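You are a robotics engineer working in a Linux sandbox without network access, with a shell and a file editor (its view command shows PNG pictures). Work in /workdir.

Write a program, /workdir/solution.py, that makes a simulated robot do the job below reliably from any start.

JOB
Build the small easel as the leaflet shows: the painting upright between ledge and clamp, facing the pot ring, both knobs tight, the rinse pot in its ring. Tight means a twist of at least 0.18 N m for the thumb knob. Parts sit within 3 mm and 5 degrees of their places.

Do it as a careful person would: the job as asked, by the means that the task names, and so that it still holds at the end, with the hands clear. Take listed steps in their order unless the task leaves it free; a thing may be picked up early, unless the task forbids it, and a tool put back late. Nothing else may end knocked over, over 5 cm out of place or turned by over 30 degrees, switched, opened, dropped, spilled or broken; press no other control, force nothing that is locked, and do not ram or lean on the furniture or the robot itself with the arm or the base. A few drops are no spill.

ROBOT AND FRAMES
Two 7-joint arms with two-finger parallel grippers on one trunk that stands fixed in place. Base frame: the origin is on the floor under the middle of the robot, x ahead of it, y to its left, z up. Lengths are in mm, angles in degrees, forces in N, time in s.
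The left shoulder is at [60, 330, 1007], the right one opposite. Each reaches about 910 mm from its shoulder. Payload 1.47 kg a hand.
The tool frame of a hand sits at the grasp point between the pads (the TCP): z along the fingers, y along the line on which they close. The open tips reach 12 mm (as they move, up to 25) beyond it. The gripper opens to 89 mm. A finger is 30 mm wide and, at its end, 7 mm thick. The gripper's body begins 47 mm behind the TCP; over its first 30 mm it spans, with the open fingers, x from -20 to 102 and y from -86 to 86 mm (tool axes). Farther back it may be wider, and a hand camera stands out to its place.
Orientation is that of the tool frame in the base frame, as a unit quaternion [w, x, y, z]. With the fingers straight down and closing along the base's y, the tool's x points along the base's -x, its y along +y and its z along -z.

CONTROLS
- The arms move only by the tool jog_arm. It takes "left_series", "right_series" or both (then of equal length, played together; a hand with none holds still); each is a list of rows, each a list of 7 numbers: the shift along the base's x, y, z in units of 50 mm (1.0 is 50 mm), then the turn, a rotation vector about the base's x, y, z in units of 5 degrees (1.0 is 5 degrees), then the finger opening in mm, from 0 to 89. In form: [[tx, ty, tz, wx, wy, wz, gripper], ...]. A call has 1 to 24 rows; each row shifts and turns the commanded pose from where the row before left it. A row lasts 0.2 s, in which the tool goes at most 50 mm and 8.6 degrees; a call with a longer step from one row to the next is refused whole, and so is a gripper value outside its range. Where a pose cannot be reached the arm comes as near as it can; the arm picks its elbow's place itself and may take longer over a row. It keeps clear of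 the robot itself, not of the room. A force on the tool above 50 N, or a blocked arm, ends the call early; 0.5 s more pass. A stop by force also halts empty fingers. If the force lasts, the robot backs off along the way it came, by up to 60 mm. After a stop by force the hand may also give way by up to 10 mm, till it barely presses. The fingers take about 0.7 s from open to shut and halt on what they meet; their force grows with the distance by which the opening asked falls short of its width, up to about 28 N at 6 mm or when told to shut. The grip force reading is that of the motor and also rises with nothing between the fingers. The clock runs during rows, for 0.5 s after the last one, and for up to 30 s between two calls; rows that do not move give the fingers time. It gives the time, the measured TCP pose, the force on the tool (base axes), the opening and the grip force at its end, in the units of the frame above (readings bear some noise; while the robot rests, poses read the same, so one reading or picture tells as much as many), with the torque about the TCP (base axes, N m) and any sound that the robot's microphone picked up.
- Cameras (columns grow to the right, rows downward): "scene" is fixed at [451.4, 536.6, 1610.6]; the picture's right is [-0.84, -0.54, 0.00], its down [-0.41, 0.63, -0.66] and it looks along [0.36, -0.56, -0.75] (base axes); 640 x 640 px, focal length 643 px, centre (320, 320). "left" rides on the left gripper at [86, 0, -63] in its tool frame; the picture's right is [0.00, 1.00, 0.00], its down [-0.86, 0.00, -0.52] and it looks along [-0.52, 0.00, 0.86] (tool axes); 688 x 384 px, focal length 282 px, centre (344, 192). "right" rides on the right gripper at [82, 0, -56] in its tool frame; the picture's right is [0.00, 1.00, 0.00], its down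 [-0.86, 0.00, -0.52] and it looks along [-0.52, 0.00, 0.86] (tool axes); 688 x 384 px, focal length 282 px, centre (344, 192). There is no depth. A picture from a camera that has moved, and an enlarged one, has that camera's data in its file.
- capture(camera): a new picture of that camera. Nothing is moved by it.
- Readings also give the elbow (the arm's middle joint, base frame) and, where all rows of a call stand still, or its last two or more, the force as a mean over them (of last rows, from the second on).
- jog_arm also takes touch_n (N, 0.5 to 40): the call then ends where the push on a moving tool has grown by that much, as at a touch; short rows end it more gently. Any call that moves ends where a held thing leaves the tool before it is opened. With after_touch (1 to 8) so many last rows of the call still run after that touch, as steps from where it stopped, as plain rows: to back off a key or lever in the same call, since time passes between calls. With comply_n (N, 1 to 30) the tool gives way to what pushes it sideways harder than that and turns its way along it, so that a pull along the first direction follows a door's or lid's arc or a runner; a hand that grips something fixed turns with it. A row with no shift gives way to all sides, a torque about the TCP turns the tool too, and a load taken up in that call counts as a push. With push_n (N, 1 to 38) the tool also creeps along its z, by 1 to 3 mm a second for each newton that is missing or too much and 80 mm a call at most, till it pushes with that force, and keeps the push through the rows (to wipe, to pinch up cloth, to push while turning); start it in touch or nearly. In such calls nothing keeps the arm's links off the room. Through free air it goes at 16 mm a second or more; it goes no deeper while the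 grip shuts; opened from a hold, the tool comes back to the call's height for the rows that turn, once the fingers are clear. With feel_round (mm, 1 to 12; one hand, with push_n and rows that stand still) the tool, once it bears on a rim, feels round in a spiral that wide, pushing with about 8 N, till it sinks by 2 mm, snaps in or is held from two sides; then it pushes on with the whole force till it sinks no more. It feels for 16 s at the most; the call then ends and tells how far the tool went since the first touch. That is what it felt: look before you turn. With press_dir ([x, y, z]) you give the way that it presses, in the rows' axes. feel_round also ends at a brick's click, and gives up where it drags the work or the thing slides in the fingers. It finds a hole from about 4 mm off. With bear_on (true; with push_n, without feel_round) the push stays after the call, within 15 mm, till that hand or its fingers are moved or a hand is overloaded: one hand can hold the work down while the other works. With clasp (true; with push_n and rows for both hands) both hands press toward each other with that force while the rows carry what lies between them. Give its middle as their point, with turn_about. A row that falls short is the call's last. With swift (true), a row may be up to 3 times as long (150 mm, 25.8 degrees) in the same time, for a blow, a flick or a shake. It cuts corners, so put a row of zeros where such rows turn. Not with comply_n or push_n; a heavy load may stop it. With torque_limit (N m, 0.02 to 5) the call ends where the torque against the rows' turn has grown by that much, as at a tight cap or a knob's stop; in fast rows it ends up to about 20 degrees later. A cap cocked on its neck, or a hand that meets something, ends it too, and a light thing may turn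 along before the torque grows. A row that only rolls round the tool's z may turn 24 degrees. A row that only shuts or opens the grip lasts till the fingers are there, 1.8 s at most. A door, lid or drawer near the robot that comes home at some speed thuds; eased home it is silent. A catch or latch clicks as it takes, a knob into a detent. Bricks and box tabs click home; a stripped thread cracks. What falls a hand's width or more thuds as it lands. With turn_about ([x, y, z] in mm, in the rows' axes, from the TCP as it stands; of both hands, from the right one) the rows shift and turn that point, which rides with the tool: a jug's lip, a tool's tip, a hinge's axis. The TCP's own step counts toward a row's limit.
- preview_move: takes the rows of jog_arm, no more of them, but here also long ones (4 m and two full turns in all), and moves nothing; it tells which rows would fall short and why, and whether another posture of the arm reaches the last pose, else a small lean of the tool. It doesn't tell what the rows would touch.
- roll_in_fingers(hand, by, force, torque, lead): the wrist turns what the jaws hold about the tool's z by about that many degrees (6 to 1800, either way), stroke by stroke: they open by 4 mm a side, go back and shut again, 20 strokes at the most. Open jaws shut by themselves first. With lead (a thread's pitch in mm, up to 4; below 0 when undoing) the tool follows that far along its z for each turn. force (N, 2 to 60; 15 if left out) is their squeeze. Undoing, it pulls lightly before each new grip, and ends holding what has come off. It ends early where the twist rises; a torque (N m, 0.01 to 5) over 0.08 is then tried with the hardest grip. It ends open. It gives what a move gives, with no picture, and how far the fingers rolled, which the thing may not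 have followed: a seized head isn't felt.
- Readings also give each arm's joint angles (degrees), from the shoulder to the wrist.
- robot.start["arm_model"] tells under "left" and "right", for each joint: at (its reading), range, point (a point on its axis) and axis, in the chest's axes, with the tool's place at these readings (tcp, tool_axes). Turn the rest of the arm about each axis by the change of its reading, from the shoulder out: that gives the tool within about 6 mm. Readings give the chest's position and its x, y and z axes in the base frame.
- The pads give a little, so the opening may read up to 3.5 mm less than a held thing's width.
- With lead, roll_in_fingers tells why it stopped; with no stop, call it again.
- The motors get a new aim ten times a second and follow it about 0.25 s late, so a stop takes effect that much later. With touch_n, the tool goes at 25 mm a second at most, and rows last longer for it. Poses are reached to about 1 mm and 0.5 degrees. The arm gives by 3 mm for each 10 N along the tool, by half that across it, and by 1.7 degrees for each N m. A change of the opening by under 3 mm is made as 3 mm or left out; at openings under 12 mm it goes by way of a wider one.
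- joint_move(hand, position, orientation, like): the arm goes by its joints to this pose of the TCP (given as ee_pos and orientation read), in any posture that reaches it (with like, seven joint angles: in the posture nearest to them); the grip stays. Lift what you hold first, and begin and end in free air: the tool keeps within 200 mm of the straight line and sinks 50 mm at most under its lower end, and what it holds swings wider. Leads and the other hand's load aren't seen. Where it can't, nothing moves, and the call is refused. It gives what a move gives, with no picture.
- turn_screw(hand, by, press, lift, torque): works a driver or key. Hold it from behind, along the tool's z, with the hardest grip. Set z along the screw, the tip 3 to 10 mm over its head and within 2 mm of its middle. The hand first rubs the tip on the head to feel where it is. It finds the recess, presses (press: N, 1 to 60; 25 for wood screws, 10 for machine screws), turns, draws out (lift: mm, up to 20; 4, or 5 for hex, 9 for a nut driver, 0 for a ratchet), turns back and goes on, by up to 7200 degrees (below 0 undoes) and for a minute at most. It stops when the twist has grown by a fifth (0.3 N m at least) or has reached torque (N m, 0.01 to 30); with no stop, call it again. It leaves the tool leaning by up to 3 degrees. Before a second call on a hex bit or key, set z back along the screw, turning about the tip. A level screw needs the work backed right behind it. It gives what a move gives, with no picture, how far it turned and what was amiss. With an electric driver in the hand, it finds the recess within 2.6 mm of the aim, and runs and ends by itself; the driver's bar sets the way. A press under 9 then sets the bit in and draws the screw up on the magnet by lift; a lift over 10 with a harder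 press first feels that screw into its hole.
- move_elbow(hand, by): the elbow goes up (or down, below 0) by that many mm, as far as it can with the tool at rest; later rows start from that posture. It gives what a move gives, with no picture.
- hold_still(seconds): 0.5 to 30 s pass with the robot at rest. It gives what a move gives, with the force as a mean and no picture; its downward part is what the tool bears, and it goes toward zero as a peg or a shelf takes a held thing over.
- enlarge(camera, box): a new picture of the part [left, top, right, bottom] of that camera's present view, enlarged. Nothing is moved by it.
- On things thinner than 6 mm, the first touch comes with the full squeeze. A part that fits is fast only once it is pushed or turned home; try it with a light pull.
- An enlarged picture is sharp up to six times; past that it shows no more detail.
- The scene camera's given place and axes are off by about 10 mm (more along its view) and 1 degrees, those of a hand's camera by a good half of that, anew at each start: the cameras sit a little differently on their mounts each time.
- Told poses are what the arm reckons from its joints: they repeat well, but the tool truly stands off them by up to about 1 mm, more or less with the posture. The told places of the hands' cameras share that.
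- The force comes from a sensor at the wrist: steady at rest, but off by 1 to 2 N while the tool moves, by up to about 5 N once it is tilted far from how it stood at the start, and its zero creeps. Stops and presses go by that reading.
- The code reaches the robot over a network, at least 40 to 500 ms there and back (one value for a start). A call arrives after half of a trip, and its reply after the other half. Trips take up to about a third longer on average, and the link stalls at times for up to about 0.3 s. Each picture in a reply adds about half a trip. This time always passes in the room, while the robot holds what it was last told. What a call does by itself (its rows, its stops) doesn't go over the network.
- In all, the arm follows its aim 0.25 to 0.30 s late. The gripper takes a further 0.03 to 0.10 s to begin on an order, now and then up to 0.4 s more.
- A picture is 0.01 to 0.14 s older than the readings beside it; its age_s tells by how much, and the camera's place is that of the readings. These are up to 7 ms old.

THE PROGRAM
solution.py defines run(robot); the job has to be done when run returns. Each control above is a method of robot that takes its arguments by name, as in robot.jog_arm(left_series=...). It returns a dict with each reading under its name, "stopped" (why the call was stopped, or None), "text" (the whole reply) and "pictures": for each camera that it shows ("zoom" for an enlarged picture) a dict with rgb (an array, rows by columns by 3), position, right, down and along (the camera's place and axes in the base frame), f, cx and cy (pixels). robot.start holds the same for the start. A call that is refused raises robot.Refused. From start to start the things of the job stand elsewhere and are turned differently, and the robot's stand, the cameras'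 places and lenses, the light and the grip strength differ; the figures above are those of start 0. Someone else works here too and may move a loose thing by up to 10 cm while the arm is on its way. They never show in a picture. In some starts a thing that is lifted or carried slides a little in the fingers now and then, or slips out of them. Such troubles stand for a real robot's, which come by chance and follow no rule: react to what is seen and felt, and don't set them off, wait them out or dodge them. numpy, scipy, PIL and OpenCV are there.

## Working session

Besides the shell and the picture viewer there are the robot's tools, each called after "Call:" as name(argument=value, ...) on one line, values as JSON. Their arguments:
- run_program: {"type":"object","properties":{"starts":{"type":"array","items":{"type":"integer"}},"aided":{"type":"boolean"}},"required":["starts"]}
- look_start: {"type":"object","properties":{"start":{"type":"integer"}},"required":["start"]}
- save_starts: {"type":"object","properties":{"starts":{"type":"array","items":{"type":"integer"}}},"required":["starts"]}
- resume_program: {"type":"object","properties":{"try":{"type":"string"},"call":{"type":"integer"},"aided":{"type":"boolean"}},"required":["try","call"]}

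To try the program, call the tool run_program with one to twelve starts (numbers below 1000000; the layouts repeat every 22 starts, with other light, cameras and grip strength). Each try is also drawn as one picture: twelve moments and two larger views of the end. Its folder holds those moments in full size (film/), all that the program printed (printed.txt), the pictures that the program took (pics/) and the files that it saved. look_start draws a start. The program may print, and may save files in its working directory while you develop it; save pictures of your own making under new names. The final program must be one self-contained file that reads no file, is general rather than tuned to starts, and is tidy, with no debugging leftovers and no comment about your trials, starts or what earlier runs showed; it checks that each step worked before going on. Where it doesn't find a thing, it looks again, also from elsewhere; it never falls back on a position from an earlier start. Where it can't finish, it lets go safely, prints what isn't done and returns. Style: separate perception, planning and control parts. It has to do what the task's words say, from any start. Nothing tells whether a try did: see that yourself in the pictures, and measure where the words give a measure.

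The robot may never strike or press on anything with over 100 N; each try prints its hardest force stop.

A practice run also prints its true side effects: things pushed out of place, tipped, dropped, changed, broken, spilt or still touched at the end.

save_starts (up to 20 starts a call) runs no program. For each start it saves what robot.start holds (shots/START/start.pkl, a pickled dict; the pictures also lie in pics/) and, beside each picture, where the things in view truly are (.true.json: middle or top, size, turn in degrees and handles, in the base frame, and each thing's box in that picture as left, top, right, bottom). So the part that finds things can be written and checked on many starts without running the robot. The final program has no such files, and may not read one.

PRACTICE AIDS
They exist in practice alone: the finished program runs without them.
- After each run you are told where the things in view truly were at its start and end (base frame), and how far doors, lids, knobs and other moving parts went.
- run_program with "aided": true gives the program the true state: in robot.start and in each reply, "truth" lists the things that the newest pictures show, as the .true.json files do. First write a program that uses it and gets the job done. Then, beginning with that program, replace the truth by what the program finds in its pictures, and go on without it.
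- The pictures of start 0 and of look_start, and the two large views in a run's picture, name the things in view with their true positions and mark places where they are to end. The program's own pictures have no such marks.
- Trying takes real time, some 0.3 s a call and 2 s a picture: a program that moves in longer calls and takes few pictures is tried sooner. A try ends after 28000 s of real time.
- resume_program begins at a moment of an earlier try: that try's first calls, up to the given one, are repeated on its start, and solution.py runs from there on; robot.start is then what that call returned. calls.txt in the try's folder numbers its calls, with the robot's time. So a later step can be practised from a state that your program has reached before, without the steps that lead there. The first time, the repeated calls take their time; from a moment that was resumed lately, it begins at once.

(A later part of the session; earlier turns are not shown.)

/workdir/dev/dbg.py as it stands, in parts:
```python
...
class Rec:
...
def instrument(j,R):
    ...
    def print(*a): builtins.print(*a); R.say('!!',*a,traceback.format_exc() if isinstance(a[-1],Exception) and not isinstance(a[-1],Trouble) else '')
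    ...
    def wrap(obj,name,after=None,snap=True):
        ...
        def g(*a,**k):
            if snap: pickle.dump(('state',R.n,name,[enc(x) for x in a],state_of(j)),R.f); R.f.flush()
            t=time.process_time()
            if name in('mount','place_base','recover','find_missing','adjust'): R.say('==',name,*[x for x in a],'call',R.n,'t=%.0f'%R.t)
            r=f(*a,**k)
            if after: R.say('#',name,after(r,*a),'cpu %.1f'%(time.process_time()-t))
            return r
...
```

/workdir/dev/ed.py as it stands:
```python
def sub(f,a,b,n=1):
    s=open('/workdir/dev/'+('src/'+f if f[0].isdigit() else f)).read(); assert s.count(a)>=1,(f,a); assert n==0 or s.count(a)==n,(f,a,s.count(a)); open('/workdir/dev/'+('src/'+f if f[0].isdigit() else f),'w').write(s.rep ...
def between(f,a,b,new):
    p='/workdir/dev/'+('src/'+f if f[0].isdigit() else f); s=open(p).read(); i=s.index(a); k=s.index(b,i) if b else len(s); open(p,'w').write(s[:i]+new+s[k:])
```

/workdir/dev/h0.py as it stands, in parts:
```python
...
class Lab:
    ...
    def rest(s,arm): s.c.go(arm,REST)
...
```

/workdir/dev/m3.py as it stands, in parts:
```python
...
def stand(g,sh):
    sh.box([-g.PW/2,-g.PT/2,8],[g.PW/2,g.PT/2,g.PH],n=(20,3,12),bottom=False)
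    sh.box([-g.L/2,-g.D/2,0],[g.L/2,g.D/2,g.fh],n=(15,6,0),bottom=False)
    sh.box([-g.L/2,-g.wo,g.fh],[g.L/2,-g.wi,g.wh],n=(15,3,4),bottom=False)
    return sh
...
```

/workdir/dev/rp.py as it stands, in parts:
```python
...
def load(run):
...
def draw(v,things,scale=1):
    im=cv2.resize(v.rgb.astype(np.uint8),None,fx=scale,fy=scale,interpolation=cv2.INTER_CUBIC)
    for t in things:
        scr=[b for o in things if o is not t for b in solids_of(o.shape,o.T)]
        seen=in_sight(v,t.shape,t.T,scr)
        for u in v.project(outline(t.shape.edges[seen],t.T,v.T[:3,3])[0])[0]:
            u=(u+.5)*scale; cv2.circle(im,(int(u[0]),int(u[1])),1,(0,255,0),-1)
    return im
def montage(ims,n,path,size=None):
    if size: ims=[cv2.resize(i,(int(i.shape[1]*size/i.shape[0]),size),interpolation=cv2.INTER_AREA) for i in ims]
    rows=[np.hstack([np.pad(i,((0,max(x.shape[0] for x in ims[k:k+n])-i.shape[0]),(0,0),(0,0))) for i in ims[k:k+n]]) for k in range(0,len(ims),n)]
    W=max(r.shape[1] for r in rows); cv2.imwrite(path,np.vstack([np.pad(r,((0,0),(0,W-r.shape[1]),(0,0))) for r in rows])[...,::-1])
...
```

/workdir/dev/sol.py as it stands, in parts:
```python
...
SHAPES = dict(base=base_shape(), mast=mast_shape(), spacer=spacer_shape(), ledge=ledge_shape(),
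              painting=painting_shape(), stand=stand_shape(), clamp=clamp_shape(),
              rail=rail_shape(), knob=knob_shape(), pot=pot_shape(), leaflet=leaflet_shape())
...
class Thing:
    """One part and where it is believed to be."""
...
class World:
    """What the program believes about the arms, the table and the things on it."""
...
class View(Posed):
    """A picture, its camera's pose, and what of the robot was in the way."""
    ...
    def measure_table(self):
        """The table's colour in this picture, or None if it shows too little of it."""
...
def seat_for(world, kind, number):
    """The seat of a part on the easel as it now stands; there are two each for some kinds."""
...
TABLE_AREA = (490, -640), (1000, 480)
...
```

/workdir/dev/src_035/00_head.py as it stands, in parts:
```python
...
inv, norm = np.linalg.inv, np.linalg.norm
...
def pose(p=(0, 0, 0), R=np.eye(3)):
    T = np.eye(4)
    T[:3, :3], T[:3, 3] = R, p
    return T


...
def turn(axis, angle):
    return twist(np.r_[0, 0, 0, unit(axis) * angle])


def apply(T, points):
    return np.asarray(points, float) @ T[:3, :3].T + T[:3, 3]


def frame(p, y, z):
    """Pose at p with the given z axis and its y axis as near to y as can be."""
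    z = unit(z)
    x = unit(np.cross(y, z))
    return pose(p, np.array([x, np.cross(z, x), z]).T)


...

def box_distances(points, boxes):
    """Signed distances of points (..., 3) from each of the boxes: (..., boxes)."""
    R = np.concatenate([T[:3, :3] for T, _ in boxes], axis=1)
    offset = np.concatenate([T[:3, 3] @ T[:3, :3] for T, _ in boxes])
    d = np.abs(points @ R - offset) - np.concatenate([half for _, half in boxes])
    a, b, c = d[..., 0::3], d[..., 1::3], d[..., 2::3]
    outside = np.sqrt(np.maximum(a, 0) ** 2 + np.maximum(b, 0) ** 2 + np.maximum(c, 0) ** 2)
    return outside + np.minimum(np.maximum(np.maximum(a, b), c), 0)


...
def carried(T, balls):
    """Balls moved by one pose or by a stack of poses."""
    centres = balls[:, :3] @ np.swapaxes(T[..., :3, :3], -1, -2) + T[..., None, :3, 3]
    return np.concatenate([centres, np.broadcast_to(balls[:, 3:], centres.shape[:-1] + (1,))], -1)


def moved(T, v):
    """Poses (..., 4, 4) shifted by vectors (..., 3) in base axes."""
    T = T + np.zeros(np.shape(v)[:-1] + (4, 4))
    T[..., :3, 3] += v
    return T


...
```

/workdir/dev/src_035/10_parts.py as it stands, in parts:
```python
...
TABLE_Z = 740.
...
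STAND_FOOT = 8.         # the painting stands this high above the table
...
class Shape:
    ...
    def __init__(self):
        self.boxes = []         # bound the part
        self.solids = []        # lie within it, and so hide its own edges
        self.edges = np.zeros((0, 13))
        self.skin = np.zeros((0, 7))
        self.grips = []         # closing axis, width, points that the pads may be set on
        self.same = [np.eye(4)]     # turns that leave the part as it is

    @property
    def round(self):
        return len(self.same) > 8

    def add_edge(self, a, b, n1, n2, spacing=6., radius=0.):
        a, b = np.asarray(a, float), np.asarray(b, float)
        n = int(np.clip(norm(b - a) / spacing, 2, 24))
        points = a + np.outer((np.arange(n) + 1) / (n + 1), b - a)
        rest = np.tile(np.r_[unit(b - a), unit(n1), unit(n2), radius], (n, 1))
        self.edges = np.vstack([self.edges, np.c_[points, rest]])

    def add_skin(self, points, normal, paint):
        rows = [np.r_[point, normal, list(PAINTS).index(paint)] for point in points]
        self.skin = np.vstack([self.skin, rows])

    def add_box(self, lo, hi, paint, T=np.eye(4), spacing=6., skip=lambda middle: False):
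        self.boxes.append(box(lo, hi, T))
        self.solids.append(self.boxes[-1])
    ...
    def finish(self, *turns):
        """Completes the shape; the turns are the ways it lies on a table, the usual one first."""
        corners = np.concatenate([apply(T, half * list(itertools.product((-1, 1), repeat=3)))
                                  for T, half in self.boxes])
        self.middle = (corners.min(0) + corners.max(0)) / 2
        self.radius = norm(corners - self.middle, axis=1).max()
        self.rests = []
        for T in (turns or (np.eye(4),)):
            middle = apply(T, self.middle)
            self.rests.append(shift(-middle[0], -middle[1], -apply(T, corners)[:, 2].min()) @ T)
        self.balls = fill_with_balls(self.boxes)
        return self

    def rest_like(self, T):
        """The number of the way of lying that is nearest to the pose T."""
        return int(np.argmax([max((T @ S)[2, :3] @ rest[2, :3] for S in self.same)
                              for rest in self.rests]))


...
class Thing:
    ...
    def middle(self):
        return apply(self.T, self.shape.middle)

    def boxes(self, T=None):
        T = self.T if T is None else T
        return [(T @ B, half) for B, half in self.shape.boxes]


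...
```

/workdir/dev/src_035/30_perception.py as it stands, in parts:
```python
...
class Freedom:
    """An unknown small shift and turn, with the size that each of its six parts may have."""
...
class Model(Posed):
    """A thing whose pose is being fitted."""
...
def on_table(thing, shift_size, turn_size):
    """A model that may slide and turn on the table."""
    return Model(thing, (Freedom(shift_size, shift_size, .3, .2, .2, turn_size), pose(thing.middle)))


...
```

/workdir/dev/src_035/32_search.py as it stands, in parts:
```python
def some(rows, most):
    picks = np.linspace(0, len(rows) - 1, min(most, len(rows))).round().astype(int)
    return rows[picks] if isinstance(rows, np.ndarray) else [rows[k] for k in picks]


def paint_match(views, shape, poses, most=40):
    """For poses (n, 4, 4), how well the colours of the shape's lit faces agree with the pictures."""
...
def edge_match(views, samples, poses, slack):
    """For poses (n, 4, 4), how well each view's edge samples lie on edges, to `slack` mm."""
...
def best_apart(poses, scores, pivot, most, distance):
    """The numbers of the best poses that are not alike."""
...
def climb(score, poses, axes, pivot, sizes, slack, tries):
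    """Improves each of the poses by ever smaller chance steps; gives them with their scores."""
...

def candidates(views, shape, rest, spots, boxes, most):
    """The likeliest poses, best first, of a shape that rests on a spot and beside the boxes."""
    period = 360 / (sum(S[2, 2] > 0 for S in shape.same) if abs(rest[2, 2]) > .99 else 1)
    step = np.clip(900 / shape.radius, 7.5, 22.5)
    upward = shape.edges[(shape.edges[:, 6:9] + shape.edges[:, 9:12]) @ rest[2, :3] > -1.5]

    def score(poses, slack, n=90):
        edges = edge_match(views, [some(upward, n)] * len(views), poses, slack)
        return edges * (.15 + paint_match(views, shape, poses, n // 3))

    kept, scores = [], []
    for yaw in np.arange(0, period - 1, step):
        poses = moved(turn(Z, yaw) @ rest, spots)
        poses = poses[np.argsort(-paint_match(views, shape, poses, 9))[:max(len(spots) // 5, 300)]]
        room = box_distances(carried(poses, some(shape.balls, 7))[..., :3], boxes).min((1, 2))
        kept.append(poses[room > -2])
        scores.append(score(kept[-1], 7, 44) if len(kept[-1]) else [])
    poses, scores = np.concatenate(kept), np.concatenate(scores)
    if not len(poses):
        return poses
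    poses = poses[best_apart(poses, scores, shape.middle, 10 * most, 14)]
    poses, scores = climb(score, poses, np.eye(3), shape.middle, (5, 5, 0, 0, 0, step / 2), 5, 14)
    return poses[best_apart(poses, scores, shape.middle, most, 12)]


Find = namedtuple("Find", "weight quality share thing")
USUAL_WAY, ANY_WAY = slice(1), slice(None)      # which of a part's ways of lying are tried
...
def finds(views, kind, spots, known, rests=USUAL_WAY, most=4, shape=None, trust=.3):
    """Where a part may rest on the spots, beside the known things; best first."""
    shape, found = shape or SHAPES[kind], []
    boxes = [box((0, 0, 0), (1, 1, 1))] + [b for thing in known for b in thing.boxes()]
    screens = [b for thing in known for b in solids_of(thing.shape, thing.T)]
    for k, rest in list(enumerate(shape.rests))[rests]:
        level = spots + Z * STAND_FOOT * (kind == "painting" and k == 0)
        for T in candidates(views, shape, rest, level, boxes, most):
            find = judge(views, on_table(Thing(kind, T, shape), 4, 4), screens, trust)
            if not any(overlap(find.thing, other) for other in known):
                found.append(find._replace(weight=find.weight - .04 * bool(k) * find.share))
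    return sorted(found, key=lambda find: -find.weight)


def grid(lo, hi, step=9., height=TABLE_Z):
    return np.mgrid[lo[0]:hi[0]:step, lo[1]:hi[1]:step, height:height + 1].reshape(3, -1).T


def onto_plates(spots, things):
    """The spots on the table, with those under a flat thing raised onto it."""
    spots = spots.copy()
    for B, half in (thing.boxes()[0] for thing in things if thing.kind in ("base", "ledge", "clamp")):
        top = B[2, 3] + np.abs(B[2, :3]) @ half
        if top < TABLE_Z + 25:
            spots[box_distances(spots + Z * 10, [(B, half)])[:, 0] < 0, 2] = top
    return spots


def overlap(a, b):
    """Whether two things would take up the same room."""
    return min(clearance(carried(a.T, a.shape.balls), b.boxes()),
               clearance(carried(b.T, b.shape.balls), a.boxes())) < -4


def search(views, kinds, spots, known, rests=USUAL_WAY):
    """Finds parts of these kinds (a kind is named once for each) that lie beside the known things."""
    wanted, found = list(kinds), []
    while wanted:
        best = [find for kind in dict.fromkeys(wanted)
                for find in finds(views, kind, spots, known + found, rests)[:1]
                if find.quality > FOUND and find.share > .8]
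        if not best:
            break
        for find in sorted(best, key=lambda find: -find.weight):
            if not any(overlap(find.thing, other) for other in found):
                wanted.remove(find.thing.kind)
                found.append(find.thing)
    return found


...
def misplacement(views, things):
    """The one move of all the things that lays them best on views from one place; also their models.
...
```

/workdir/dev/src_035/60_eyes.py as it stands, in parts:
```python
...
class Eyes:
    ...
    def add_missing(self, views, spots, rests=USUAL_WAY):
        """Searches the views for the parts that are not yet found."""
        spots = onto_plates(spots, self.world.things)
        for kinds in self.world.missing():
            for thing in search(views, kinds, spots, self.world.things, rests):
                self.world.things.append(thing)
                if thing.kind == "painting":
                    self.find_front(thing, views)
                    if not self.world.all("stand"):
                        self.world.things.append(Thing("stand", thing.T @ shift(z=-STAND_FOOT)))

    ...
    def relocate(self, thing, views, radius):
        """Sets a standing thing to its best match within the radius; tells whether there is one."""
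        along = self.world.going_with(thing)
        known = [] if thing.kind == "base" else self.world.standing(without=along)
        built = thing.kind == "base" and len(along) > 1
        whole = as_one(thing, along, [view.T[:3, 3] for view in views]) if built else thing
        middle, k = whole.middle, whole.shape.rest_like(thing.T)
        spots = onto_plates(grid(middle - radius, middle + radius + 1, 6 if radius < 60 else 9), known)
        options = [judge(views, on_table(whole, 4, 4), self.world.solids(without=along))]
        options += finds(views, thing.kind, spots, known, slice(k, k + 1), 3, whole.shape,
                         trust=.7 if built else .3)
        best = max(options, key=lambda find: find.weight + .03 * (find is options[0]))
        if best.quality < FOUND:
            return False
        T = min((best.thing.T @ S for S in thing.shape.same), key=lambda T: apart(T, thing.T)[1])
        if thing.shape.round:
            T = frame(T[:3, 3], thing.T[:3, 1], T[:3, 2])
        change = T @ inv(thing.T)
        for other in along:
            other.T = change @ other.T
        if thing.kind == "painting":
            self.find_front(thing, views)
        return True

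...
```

View /tmp/s.png

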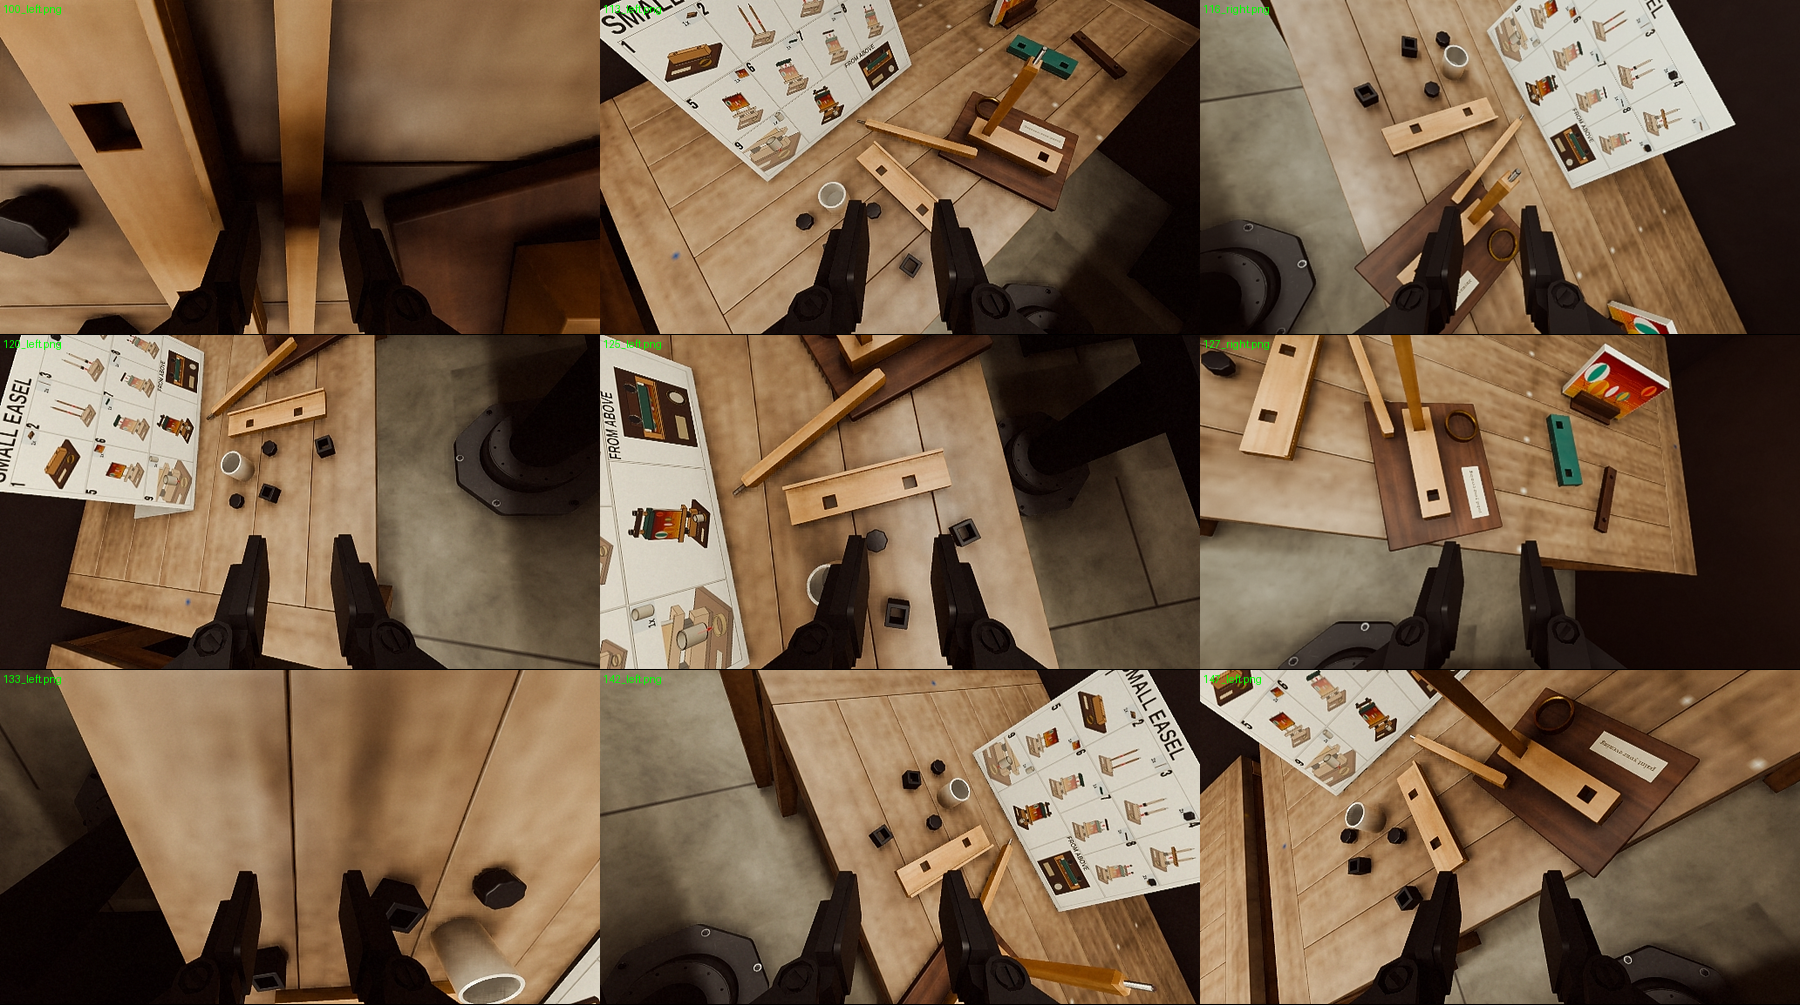

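```bash
cd /workdir/dev
cat > /tmp/p.py <<'EOF'
from ed import *
sub('src/00_head.py','''def box_distances(points, boxes):''','''def corners_of(T, half):
    return apply(T, half * list(itertools.product((-1, 1), repeat=3)))


def box_distances(points, boxes):''')
sub('src/10_parts.py','''        corners = np.concatenate([apply(T, half * list(itertools.product((-1, 1), repeat=3)))
                                  for T, half in self.boxes])
''','''        corners = np.concatenate([corners_of(*b) for b in self.boxes])
''')
sub('src/10_parts.py','''    def boxes(self, T=None):
        T = self.T if T is None else T
''','''    @property
    def propped(self):
        """Whether it lies on other things rather than flat on the table or in its stand."""
        k = self.shape.rest_like(self.T)
        floor = TABLE_Z + STAND_FOOT * (self.kind == "painting" and k == 0)
        return self.middle[2] - apply(self.shape.rests[k], self.shape.middle)[2] > floor + 3.5

    def boxes(self, T=None):
        T = self.T if T is None else T
''')
sub('src/30_perception.py','''    """A model that may slide and turn on the table."""
    return Model(thing, (Freedom(shift_size, shift_size, .3, .2, .2, turn_size), pose(thing.middle)))
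''','''    """A model that may slide and turn on the table; a propped one may also sink and tip."""
    give = (3, 4, 4) if thing.propped else (.3, .2, .2)
    return Model(thing, (Freedom(shift_size, shift_size, *give, turn_size), pose(thing.middle)))
''')
between('src/32_search.py','def candidates(','Find = namedtuple','''SLOPES = np.mgrid[-.4:.41:.04, -.45:.46:.15].reshape(2, -1).T       # of a propped part: along it, across it
TIPPINGS = np.array([frame((0, 0, 0), Y, (*-slope, 1)) for slope in SLOPES])


def relief(boxes):
    """How high the low ones of the boxes rise above the table: a map over x and y + 1000."""
    heights = np.zeros((1500, 2000), np.uint8)
    for corners in sorted((corners_of(*b) for b in boxes), key=lambda corners: corners[:, 2].max()):
        top = round(corners[:, 2].max() - TABLE_Z)
        if 0 < top < 65:
            cv2.fillConvexPoly(heights, cv2.convexHull(np.int32(corners[:, 1::-1] + (1000, 0))), top)
    return heights


def settled(shape, rest, poses, heights):
    """Flat poses (n, 4, 4), raised and tipped so that the part lies as low as it can on a relief."""
    balls = some(shape.balls, 40)
    x, y, z, radius = np.moveaxis(carried(poses, balls), -1, 0)
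    sunk = heights[x.astype(int), y.astype(int) + 1000] + TABLE_Z + radius - z
    up, poses = (sunk > 2).any(1), poses.copy()
    rises = (np.float32(sunk[up, None]) - np.float32(SLOPES @ carried(rest, balls)[:, :2].T)).max(-1)
    best = (rises + np.abs(SLOPES).sum(1)).argmin(1)
    poses[up] = moved(poses[up] @ inv(rest) @ TIPPINGS[best] @ rest,
                      np.outer(rises[np.arange(len(best)), best], Z))
    return poses


def candidates(views, shape, rest, spots, boxes, most):
    """The likeliest poses, best first, of a shape that rests at a spot, beside the boxes or on them."""
    period = 360 / (sum(S[2, 2] > 0 for S in shape.same) if abs(rest[2, 2]) > .99 else 1)
    step, heights = np.clip(900 / shape.radius, 7.5, 22.5), relief(boxes)
    upward = shape.edges[(shape.edges[:, 6:9] + shape.edges[:, 9:12]) @ rest[2, :3] > -1.5]

    def score(poses, slack, n=90):
        poses = settled(shape, rest, poses, heights)
        edges = edge_match(views, [some(upward, n)] * len(views), poses, slack)
        return edges * (.15 + paint_match(views, shape, poses, n // 3))

    kept, scores = [], []
    for yaw in np.arange(0, period - 1, step):
        poses = moved(turn(Z, yaw) @ rest, spots)
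        lying = settled(shape, rest, poses, heights)
        best = np.argsort(-paint_match(views, shape, lying, 9))[:max(len(spots) // 5, 300)]
        room = box_distances(carried(lying[best], some(shape.balls, 7))[..., :3], boxes).min((1, 2))
        kept.append(poses[best[room > -2]])
        scores.append(score(kept[-1], 7, 44) if len(kept[-1]) else [])
    poses, scores = np.concatenate(kept), np.concatenate(scores)
    if not len(poses):
        return poses
    poses = poses[best_apart(poses, scores, shape.middle, 10 * most, 14)]
    poses, scores = climb(score, poses, np.eye(3), shape.middle, (5, 5, 0, 0, 0, step / 2), 5, 14)
    return settled(shape, rest, poses[best_apart(poses, scores, shape.middle, most, 12)], heights)


''')
sub('src/32_search.py','''                found.append(find._replace(weight=find.weight - .04 * bool(k) * find.share))''','''                odd = bool(k) + find.thing.propped
                found.append(find._replace(weight=find.weight - .04 * odd * find.share))''')
sub('src/32_search.py','''    """Where a part may rest on the spots, beside the known things; best first."""''','''    """Where a part may rest at the spots, among the known things; best first."""''')
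between('src/32_search.py','def onto_plates(','def overlap(','')
sub('src/32_search.py','that lie beside the known things."""','that lie among the known things."""')
sub('src/60_eyes.py','''        spots = onto_plates(spots, self.world.things)
''','')
sub('src/60_eyes.py','''onto_plates(grid(middle - radius, middle + radius + 1, 6 if radius < 60 else 9), known)''','''grid(middle - radius, middle + radius + 1, 6 if radius < 60 else 9)''')
EOF
cat ed.py; PYTHONPATH=. python3 /tmp/p.py; ./build.sh dbg.py; sed -n '/^SLOPES/,/^Find = /p' src/32_search.py | tail -12; cat t49.py rp.py; grep -l "#> drops" ../runs/*/log.txt
```

```text
def sub(f,a,b,n=1):
    s=open('/workdir/dev/'+('src/'+f if f[0].isdigit() else f)).read(); assert s.count(a)>=1,(f,a); assert n==0 or s.count(a)==n,(f,a,s.count(a)); open('/workdir/dev/'+('src/'+f if f[0].isdigit() else f),'w').write(s.replace(a,b))
def between(f,a,b,new):
    p='/workdir/dev/'+('src/'+f if f[0].isdigit() else f); s=open(p).read(); i=s.index(a); k=s.index(b,i) if b else len(s); open(p,'w').write(s[:i]+new+s[k:])
2848 ../solution.py
        room = box_distances(carried(lying[best], some(shape.balls, 7))[..., :3], boxes).min((1, 2))
        kept.append(poses[best[room > -2]])
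        scores.append(score(kept[-1], 7, 44) if len(kept[-1]) else [])
    poses, scores = np.concatenate(kept), np.concatenate(scores)
    if not len(poses):
        return poses
    poses = poses[best_apart(poses, scores, shape.middle, 10 * most, 14)]
    poses, scores = climb(score, poses, np.eye(3), shape.middle, (5, 5, 0, 0, 0, step / 2), 5, 14)
    return settled(shape, rest, poses[best_apart(poses, scores, shape.middle, most, 12)], heights)


Find = namedtuple("Find", "weight quality share thing")
# survey replay: joint errors, time, memory
import rp,sys,resource,os
from rp import *
np.set_printoptions(precision=1)
mem=lambda: resource.getrusage(0).ru_maxrss//1024
for run in sys.argv[1:]:
    rec=load(run); R=Replay(rec,0); j=Job(R); e=j.eyes; W=j.world; m0=mem()
    def travel(arm,goal):
        while rec[0][R.n+1][0]=='joint_move': j.control.call('joint_move')
        return True
    j.control.travel=travel; e.find_missing=lambda: None
    t=time.process_time()
    try: e.survey()
    except AssertionError as x: print(run,'replay differs',x); continue
    t=time.process_time()-t
    st=[x for x in rec[1] if x[1]=='place_base'][0][3]
    R.n=0; j.control.note(R.start); v=e.whole('scene',e.first_pictures['scene']); ms=[on_table(Thing(x.kind,x.T),.01,.01) for x in W.things]; fit([v],ms,reaches=(1,))
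    print(run,'cpu %.0f mem %d'%(t,mem()),'missing',W.missing(),'leaflet',len(W.all('leaflet')),'scene',step_between(np.eye(4),W.lens_errors['scene']),'was',step_between(np.eye(4),st['world']['lens_errors']['scene']),'sup %.2f'%(sum(m.support*m.seen for m in ms)/sum(m.seen for m in ms)))
    print('   ',' '.join('%s %.1f/%.0f'%(t.kind[:3],*min([apart(t.T@S,T) for k,T,p in st['things'] if k==t.kind for S in t.shape.same] or [(99,99)])) for t in W.things),flush=True)
# replay of recorded tries
import sys,glob,pickle,numpy as np,cv2,time
sys.path.insert(0,'/workdir/dev')
exec(open('/workdir/dev/sol.py').read()+open('/workdir/dev/dbg.py').read())
def load(run):
    d=glob.glob(f'/workdir/runs/{run}')[0]; f=open(d+'/rec.pkl','rb'); calls={}; states=[]
    while True:
        try: x=pickle.load(f)
        except Exception: break
        if x[0]=='call': calls[x[1]]=x[2:]
        else: states.append(x[1:])
    files=sorted(glob.glob(d+'/pics/*.png')); later=[p for p in files if not p.split('/')[-1].startswith('000')]
    need=[(n,c) for n in sorted(calls) if n>min(calls) for c in calls[n][2]['pictures']]
    later=later[-len(need):] if len(later)>len(need) and min(calls)>0 else later
    paths=dict(zip(need,later)); paths.update({(0,c):f'{d}/pics/000_{c}.png' for c in('scene','left','right')})
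    return calls,states,paths
class Replay:
    class Refused(Exception): pass
    def __init__(s,rec,n): s.calls,_,s.paths=rec; s.n=n; s.truth=[]; s.start=s.reply(n) if n==0 else s.calls[n][2]
    def reply(s,n):
        r=dict(s.calls[n][2]); r['pictures']={c:{**p,'rgb':cv2.imread(s.paths[n,c])[...,::-1]} for c,p in r['pictures'].items()}
        if r['pictures'] and r.get('truth'): s.truth=[(n,t) for t in flat_truth(r['truth'])]+[(k,t) for k,t in s.truth if k>n-3]
        return r
    def __getattr__(s,name):
        def call(**k):
            s.n+=1; assert s.calls[s.n][0]==name,(s.n,s.calls[s.n][0],name); return s.reply(s.n)
        return call
def at(rec,name,n):
    """job, robot and arguments at the entry of a recorded method"""
    n,_,args,st=min((x for x in rec[1] if x[1]==name),key=lambda x:abs(x[0]-n))
    R=Replay(rec,n); j=job_from(pickle.loads(pickle.dumps(st)),R)
    return j,R,[j.world.arms[v] if k=='arm' else j.world.things[v] if k=='thing' else [j.world.things[i] for i in v] if k=='things' else v for k,v in args]
def spy(j):
    views=[]; w,c=j.eyes.whole,j.eyes.close_up
    def keep(f):
        def g(*a):
            v=f(*a)
            if v not in views: views.append(v)
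            return v
        return g
    j.eyes.whole,j.eyes.close_up=keep(w),keep(c); return views
def draw(v,things,scale=1):
    im=cv2.resize(v.rgb.astype(np.uint8),None,fx=scale,fy=scale,interpolation=cv2.INTER_CUBIC)
    for t in things:
        scr=[b for o in things if o is not t for b in solids_of(o.shape,o.T)]
        seen=in_sight(v,t.shape,t.T,scr)
        for u in v.project(outline(t.shape.edges[seen],t.T,v.T[:3,3])[0])[0]:
            u=(u+.5)*scale; cv2.circle(im,(int(u[0]),int(u[1])),1,(0,255,0),-1)
    return im
def montage(ims,n,path,size=None):
    if size: ims=[cv2.resize(i,(int(i.shape[1]*size/i.shape[0]),size),interpolation=cv2.INTER_AREA) for i in ims]
    rows=[np.hstack([np.pad(i,((0,max(x.shape[0] for x in ims[k:k+n])-i.shape[0]),(0,0),(0,0))) for i in ims[k:k+n]]) for k in range(0,len(ims),n)]
    W=max(r.shape[1] for r in rows); cv2.imwrite(path,np.vstack([np.pad(r,((0,0),(0,W-r.shape[1]),(0,0))) for r in rows])[...,::-1])
def pics(rec,ns,path='/tmp/a.png',n=3,size=384): montage([cv2.imread(p)[...,::-1] for (k,c),p in rec[2].items() if k in ns],n,path,size)
def save_state(rec,name,n,path='/workdir/dev/st.pkl'):
    n,_,args,st=min((x for x in rec[1] if x[1]==name),key=lambda x:abs(x[0]-n)); pickle.dump((n,st),open(path,'wb')); return n
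../runs/023_start22/log.txt
../runs/023_start27/log.txt
../runs/023_start28/log.txt
../runs/023_start33/log.txt
```

```bash
cd /workdir/dev; export OMP_NUM_THREADS=1 OPENBLAS_NUM_THREADS=1; sed -i 's/np.zeros((1500, 2000), np.uint8)/np.zeros((2000, 2000), np.uint8)/' src/32_search.py; ./build.sh dbg.py; cat > t59.py <<'EOF'
# propped mast in 037_start108, from the saved pictures and the end truth
from rp import *
import json
def put(kind,c,yaw):
    s=SHAPES[kind]; T=turn(Z,yaw+90*(kind=='mast'))@s.rests[0]; T=moved(T,np.r_[np.array(c[:2])-apply(T,s.middle)[:2],TABLE_Z+8*(kind=='painting')]); return Thing(kind,T)
W=World({}); W.robot_screens=lambda c:([],np.zeros((0,4)))
W.things=[put('base',(605,-93),20),put('spacer',(566,217),-76),put('spacer',(671,300),-109),put('ledge',(679,133),4),put('painting',(866,-436),-94),put('clamp',(713,-352),13),put('rail',(627,-470),-14),put('pot',(741,246),0),put('knob',(681,206),0),put('knob',(746,312),0)]
m=Thing('mast',seat_for(W,'mast',0).T); m.place=0; W.things.append(m)
def view(name):
    d='/workdir/runs/037_start108/pics/'+name; p=json.load(open(d+'.json')); p['rgb']=cv2.imread(d+'.png')[...,::-1]; cam=name[4:].replace('zoom','scene')
    v=View(p,cam,W); c=v.measure_table()
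    if c is not None: v.table_colour=W.table_colours[cam]=c
    v.first=inv(misplacement([v],W.things)[0])@v.first; return v
view('128_scene')
for names,spots in((['113_left','116_right','118_zoom'],grid((490,-150),(890,250))),(['120_left','122_right','125_left','127_right','128_scene'],grid(*TABLE_AREA))):
    vs=[view(n) for n in names]; t=time.process_time(); fs=finds(vs,'mast',spots,W.things,ANY_WAY)
    print('cpu %.1f'%(time.process_time()-t))
    for f in fs: print('%.2f q%.2f s%.2f'%f[:3],f.thing.middle,f.thing.T[:3,2].round(2).tolist(),f.thing.propped)
montage([draw(v,[fs[0].thing]) for v in vs[:4]],2,'/tmp/a.png')
import resource; print(resource.getrusage(0).ru_maxrss//1024)
EOF
python3 t59.py
```

```text
2848 ../solution.py
cpu 3.4
0.94 q0.83 s1.93 [747.3  47.2 758.4] [0.88, 0.47, -0.1] True
0.69 q0.68 s2.02 [728.   36.9 760.5] [-0.88, -0.47, 0.1] True
0.39 q0.54 s1.97 [748.2  47.7 758.1] [-0.88, -0.47, 0.09] True
0.17 q0.43 s1.96 [693.7  17.8 763.1] [-0.88, -0.48, 0.08] True
cpu 10.0
0.19 q0.42 s2.36 [744.   46.4 756. ] [0.89, 0.46, -0.07] True
0.06 q0.33 s1.85 [597.8 367.5 747.9] [-0.04, -1.0, -0.0] False
0.03 q0.35 s2.63 [724.6  35.8 758.7] [-0.89, -0.46, 0.07] True
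-0.08 q0.31 s2.44 [756.1  52.8 755.1] [-0.89, -0.46, 0.06] True
246
```

```bash
cd /workdir/dev; ls; wc -l src/*; ls ../runs 2>/dev/null | tail -30; ls /workdir
```

```text
build.sh
chk.py
dbg.py
e1.py
e2.py
e3.py
e4.py
ed.py
f1.py
f2.py
fake.py
final_036.py
g1.py
g2.py
h0.py
k0.py
k1.py
lib0.py
m1.py
m2.py
m3.py
mount0.npy
mount0b.npy
o_drop.py
o_survey.py
o_tow.py
off.py
p1.py
p2.py
p3.py
rp.py
s1.py
sheet.py
sol.py
src
src_014
src_018
src_019
src_021
src_022
src_023
src_024
src_025
src_029
src_030
src_030b
src_033
src_035
st.pkl
t1.py
t10.py
t11.py
t12.py
t13.py
t14.py
t15.py
t16.py
t17.py
t2.py
t20.py
t21.py
t22.py
t23.py
t24.py
t25.py
t26.py
t27.py
t28.py
t29.py
t3.py
t30.py
t31.py
t32.py
t33.py
t34.py
t35.py
t36.py
t37.py
t38.py
t39.py
t4.py
t40.py
t41.py
t42.py
t43.py
t44.py
t45.py
t46.py
t47.py
t48.py
t49.py
t5.py
t50.py
t51.py
t52.py
t53.py
t54.py
t55.py
t55h.py
t56.py
t57.py
t58.py
t59.py
t6.py
t7.py
t8.py
t9.py
v1.py
v10.py
v2.py
v3.py
v4.py
v5.py
v6.py
v7.py
v8.py
v9.py
vis0.py
x1.py
x2.py
x3.py
x4.py
x5.py
   166 src/00_head.py
   324 src/10_parts.py
   173 src/20_robot.py
    70 src/25_world.py
   236 src/30_perception.py
   298 src/32_search.py
   407 src/40_planning.py
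   182 src/45_ways.py
   133 src/50_control.py
   324 src/60_eyes.py
   434 src/70_job.py
  2747 total
034_start89
034_start90
034_start91
034_start92
034_start93
034_start94
035_start78
035_start80
035_start81
035_start83
035_start84
035_start85
035_start86
035_start93
036_start100
036_start101
036_start102
036_start95
036_start96
036_start97
036_start98
036_start99
037_start103
037_start104
037_start105
037_start106
037_start107
037_start108
037_start109
037_start110
__pycache__
dev
pics
runs
shots
solution.py
start0
```

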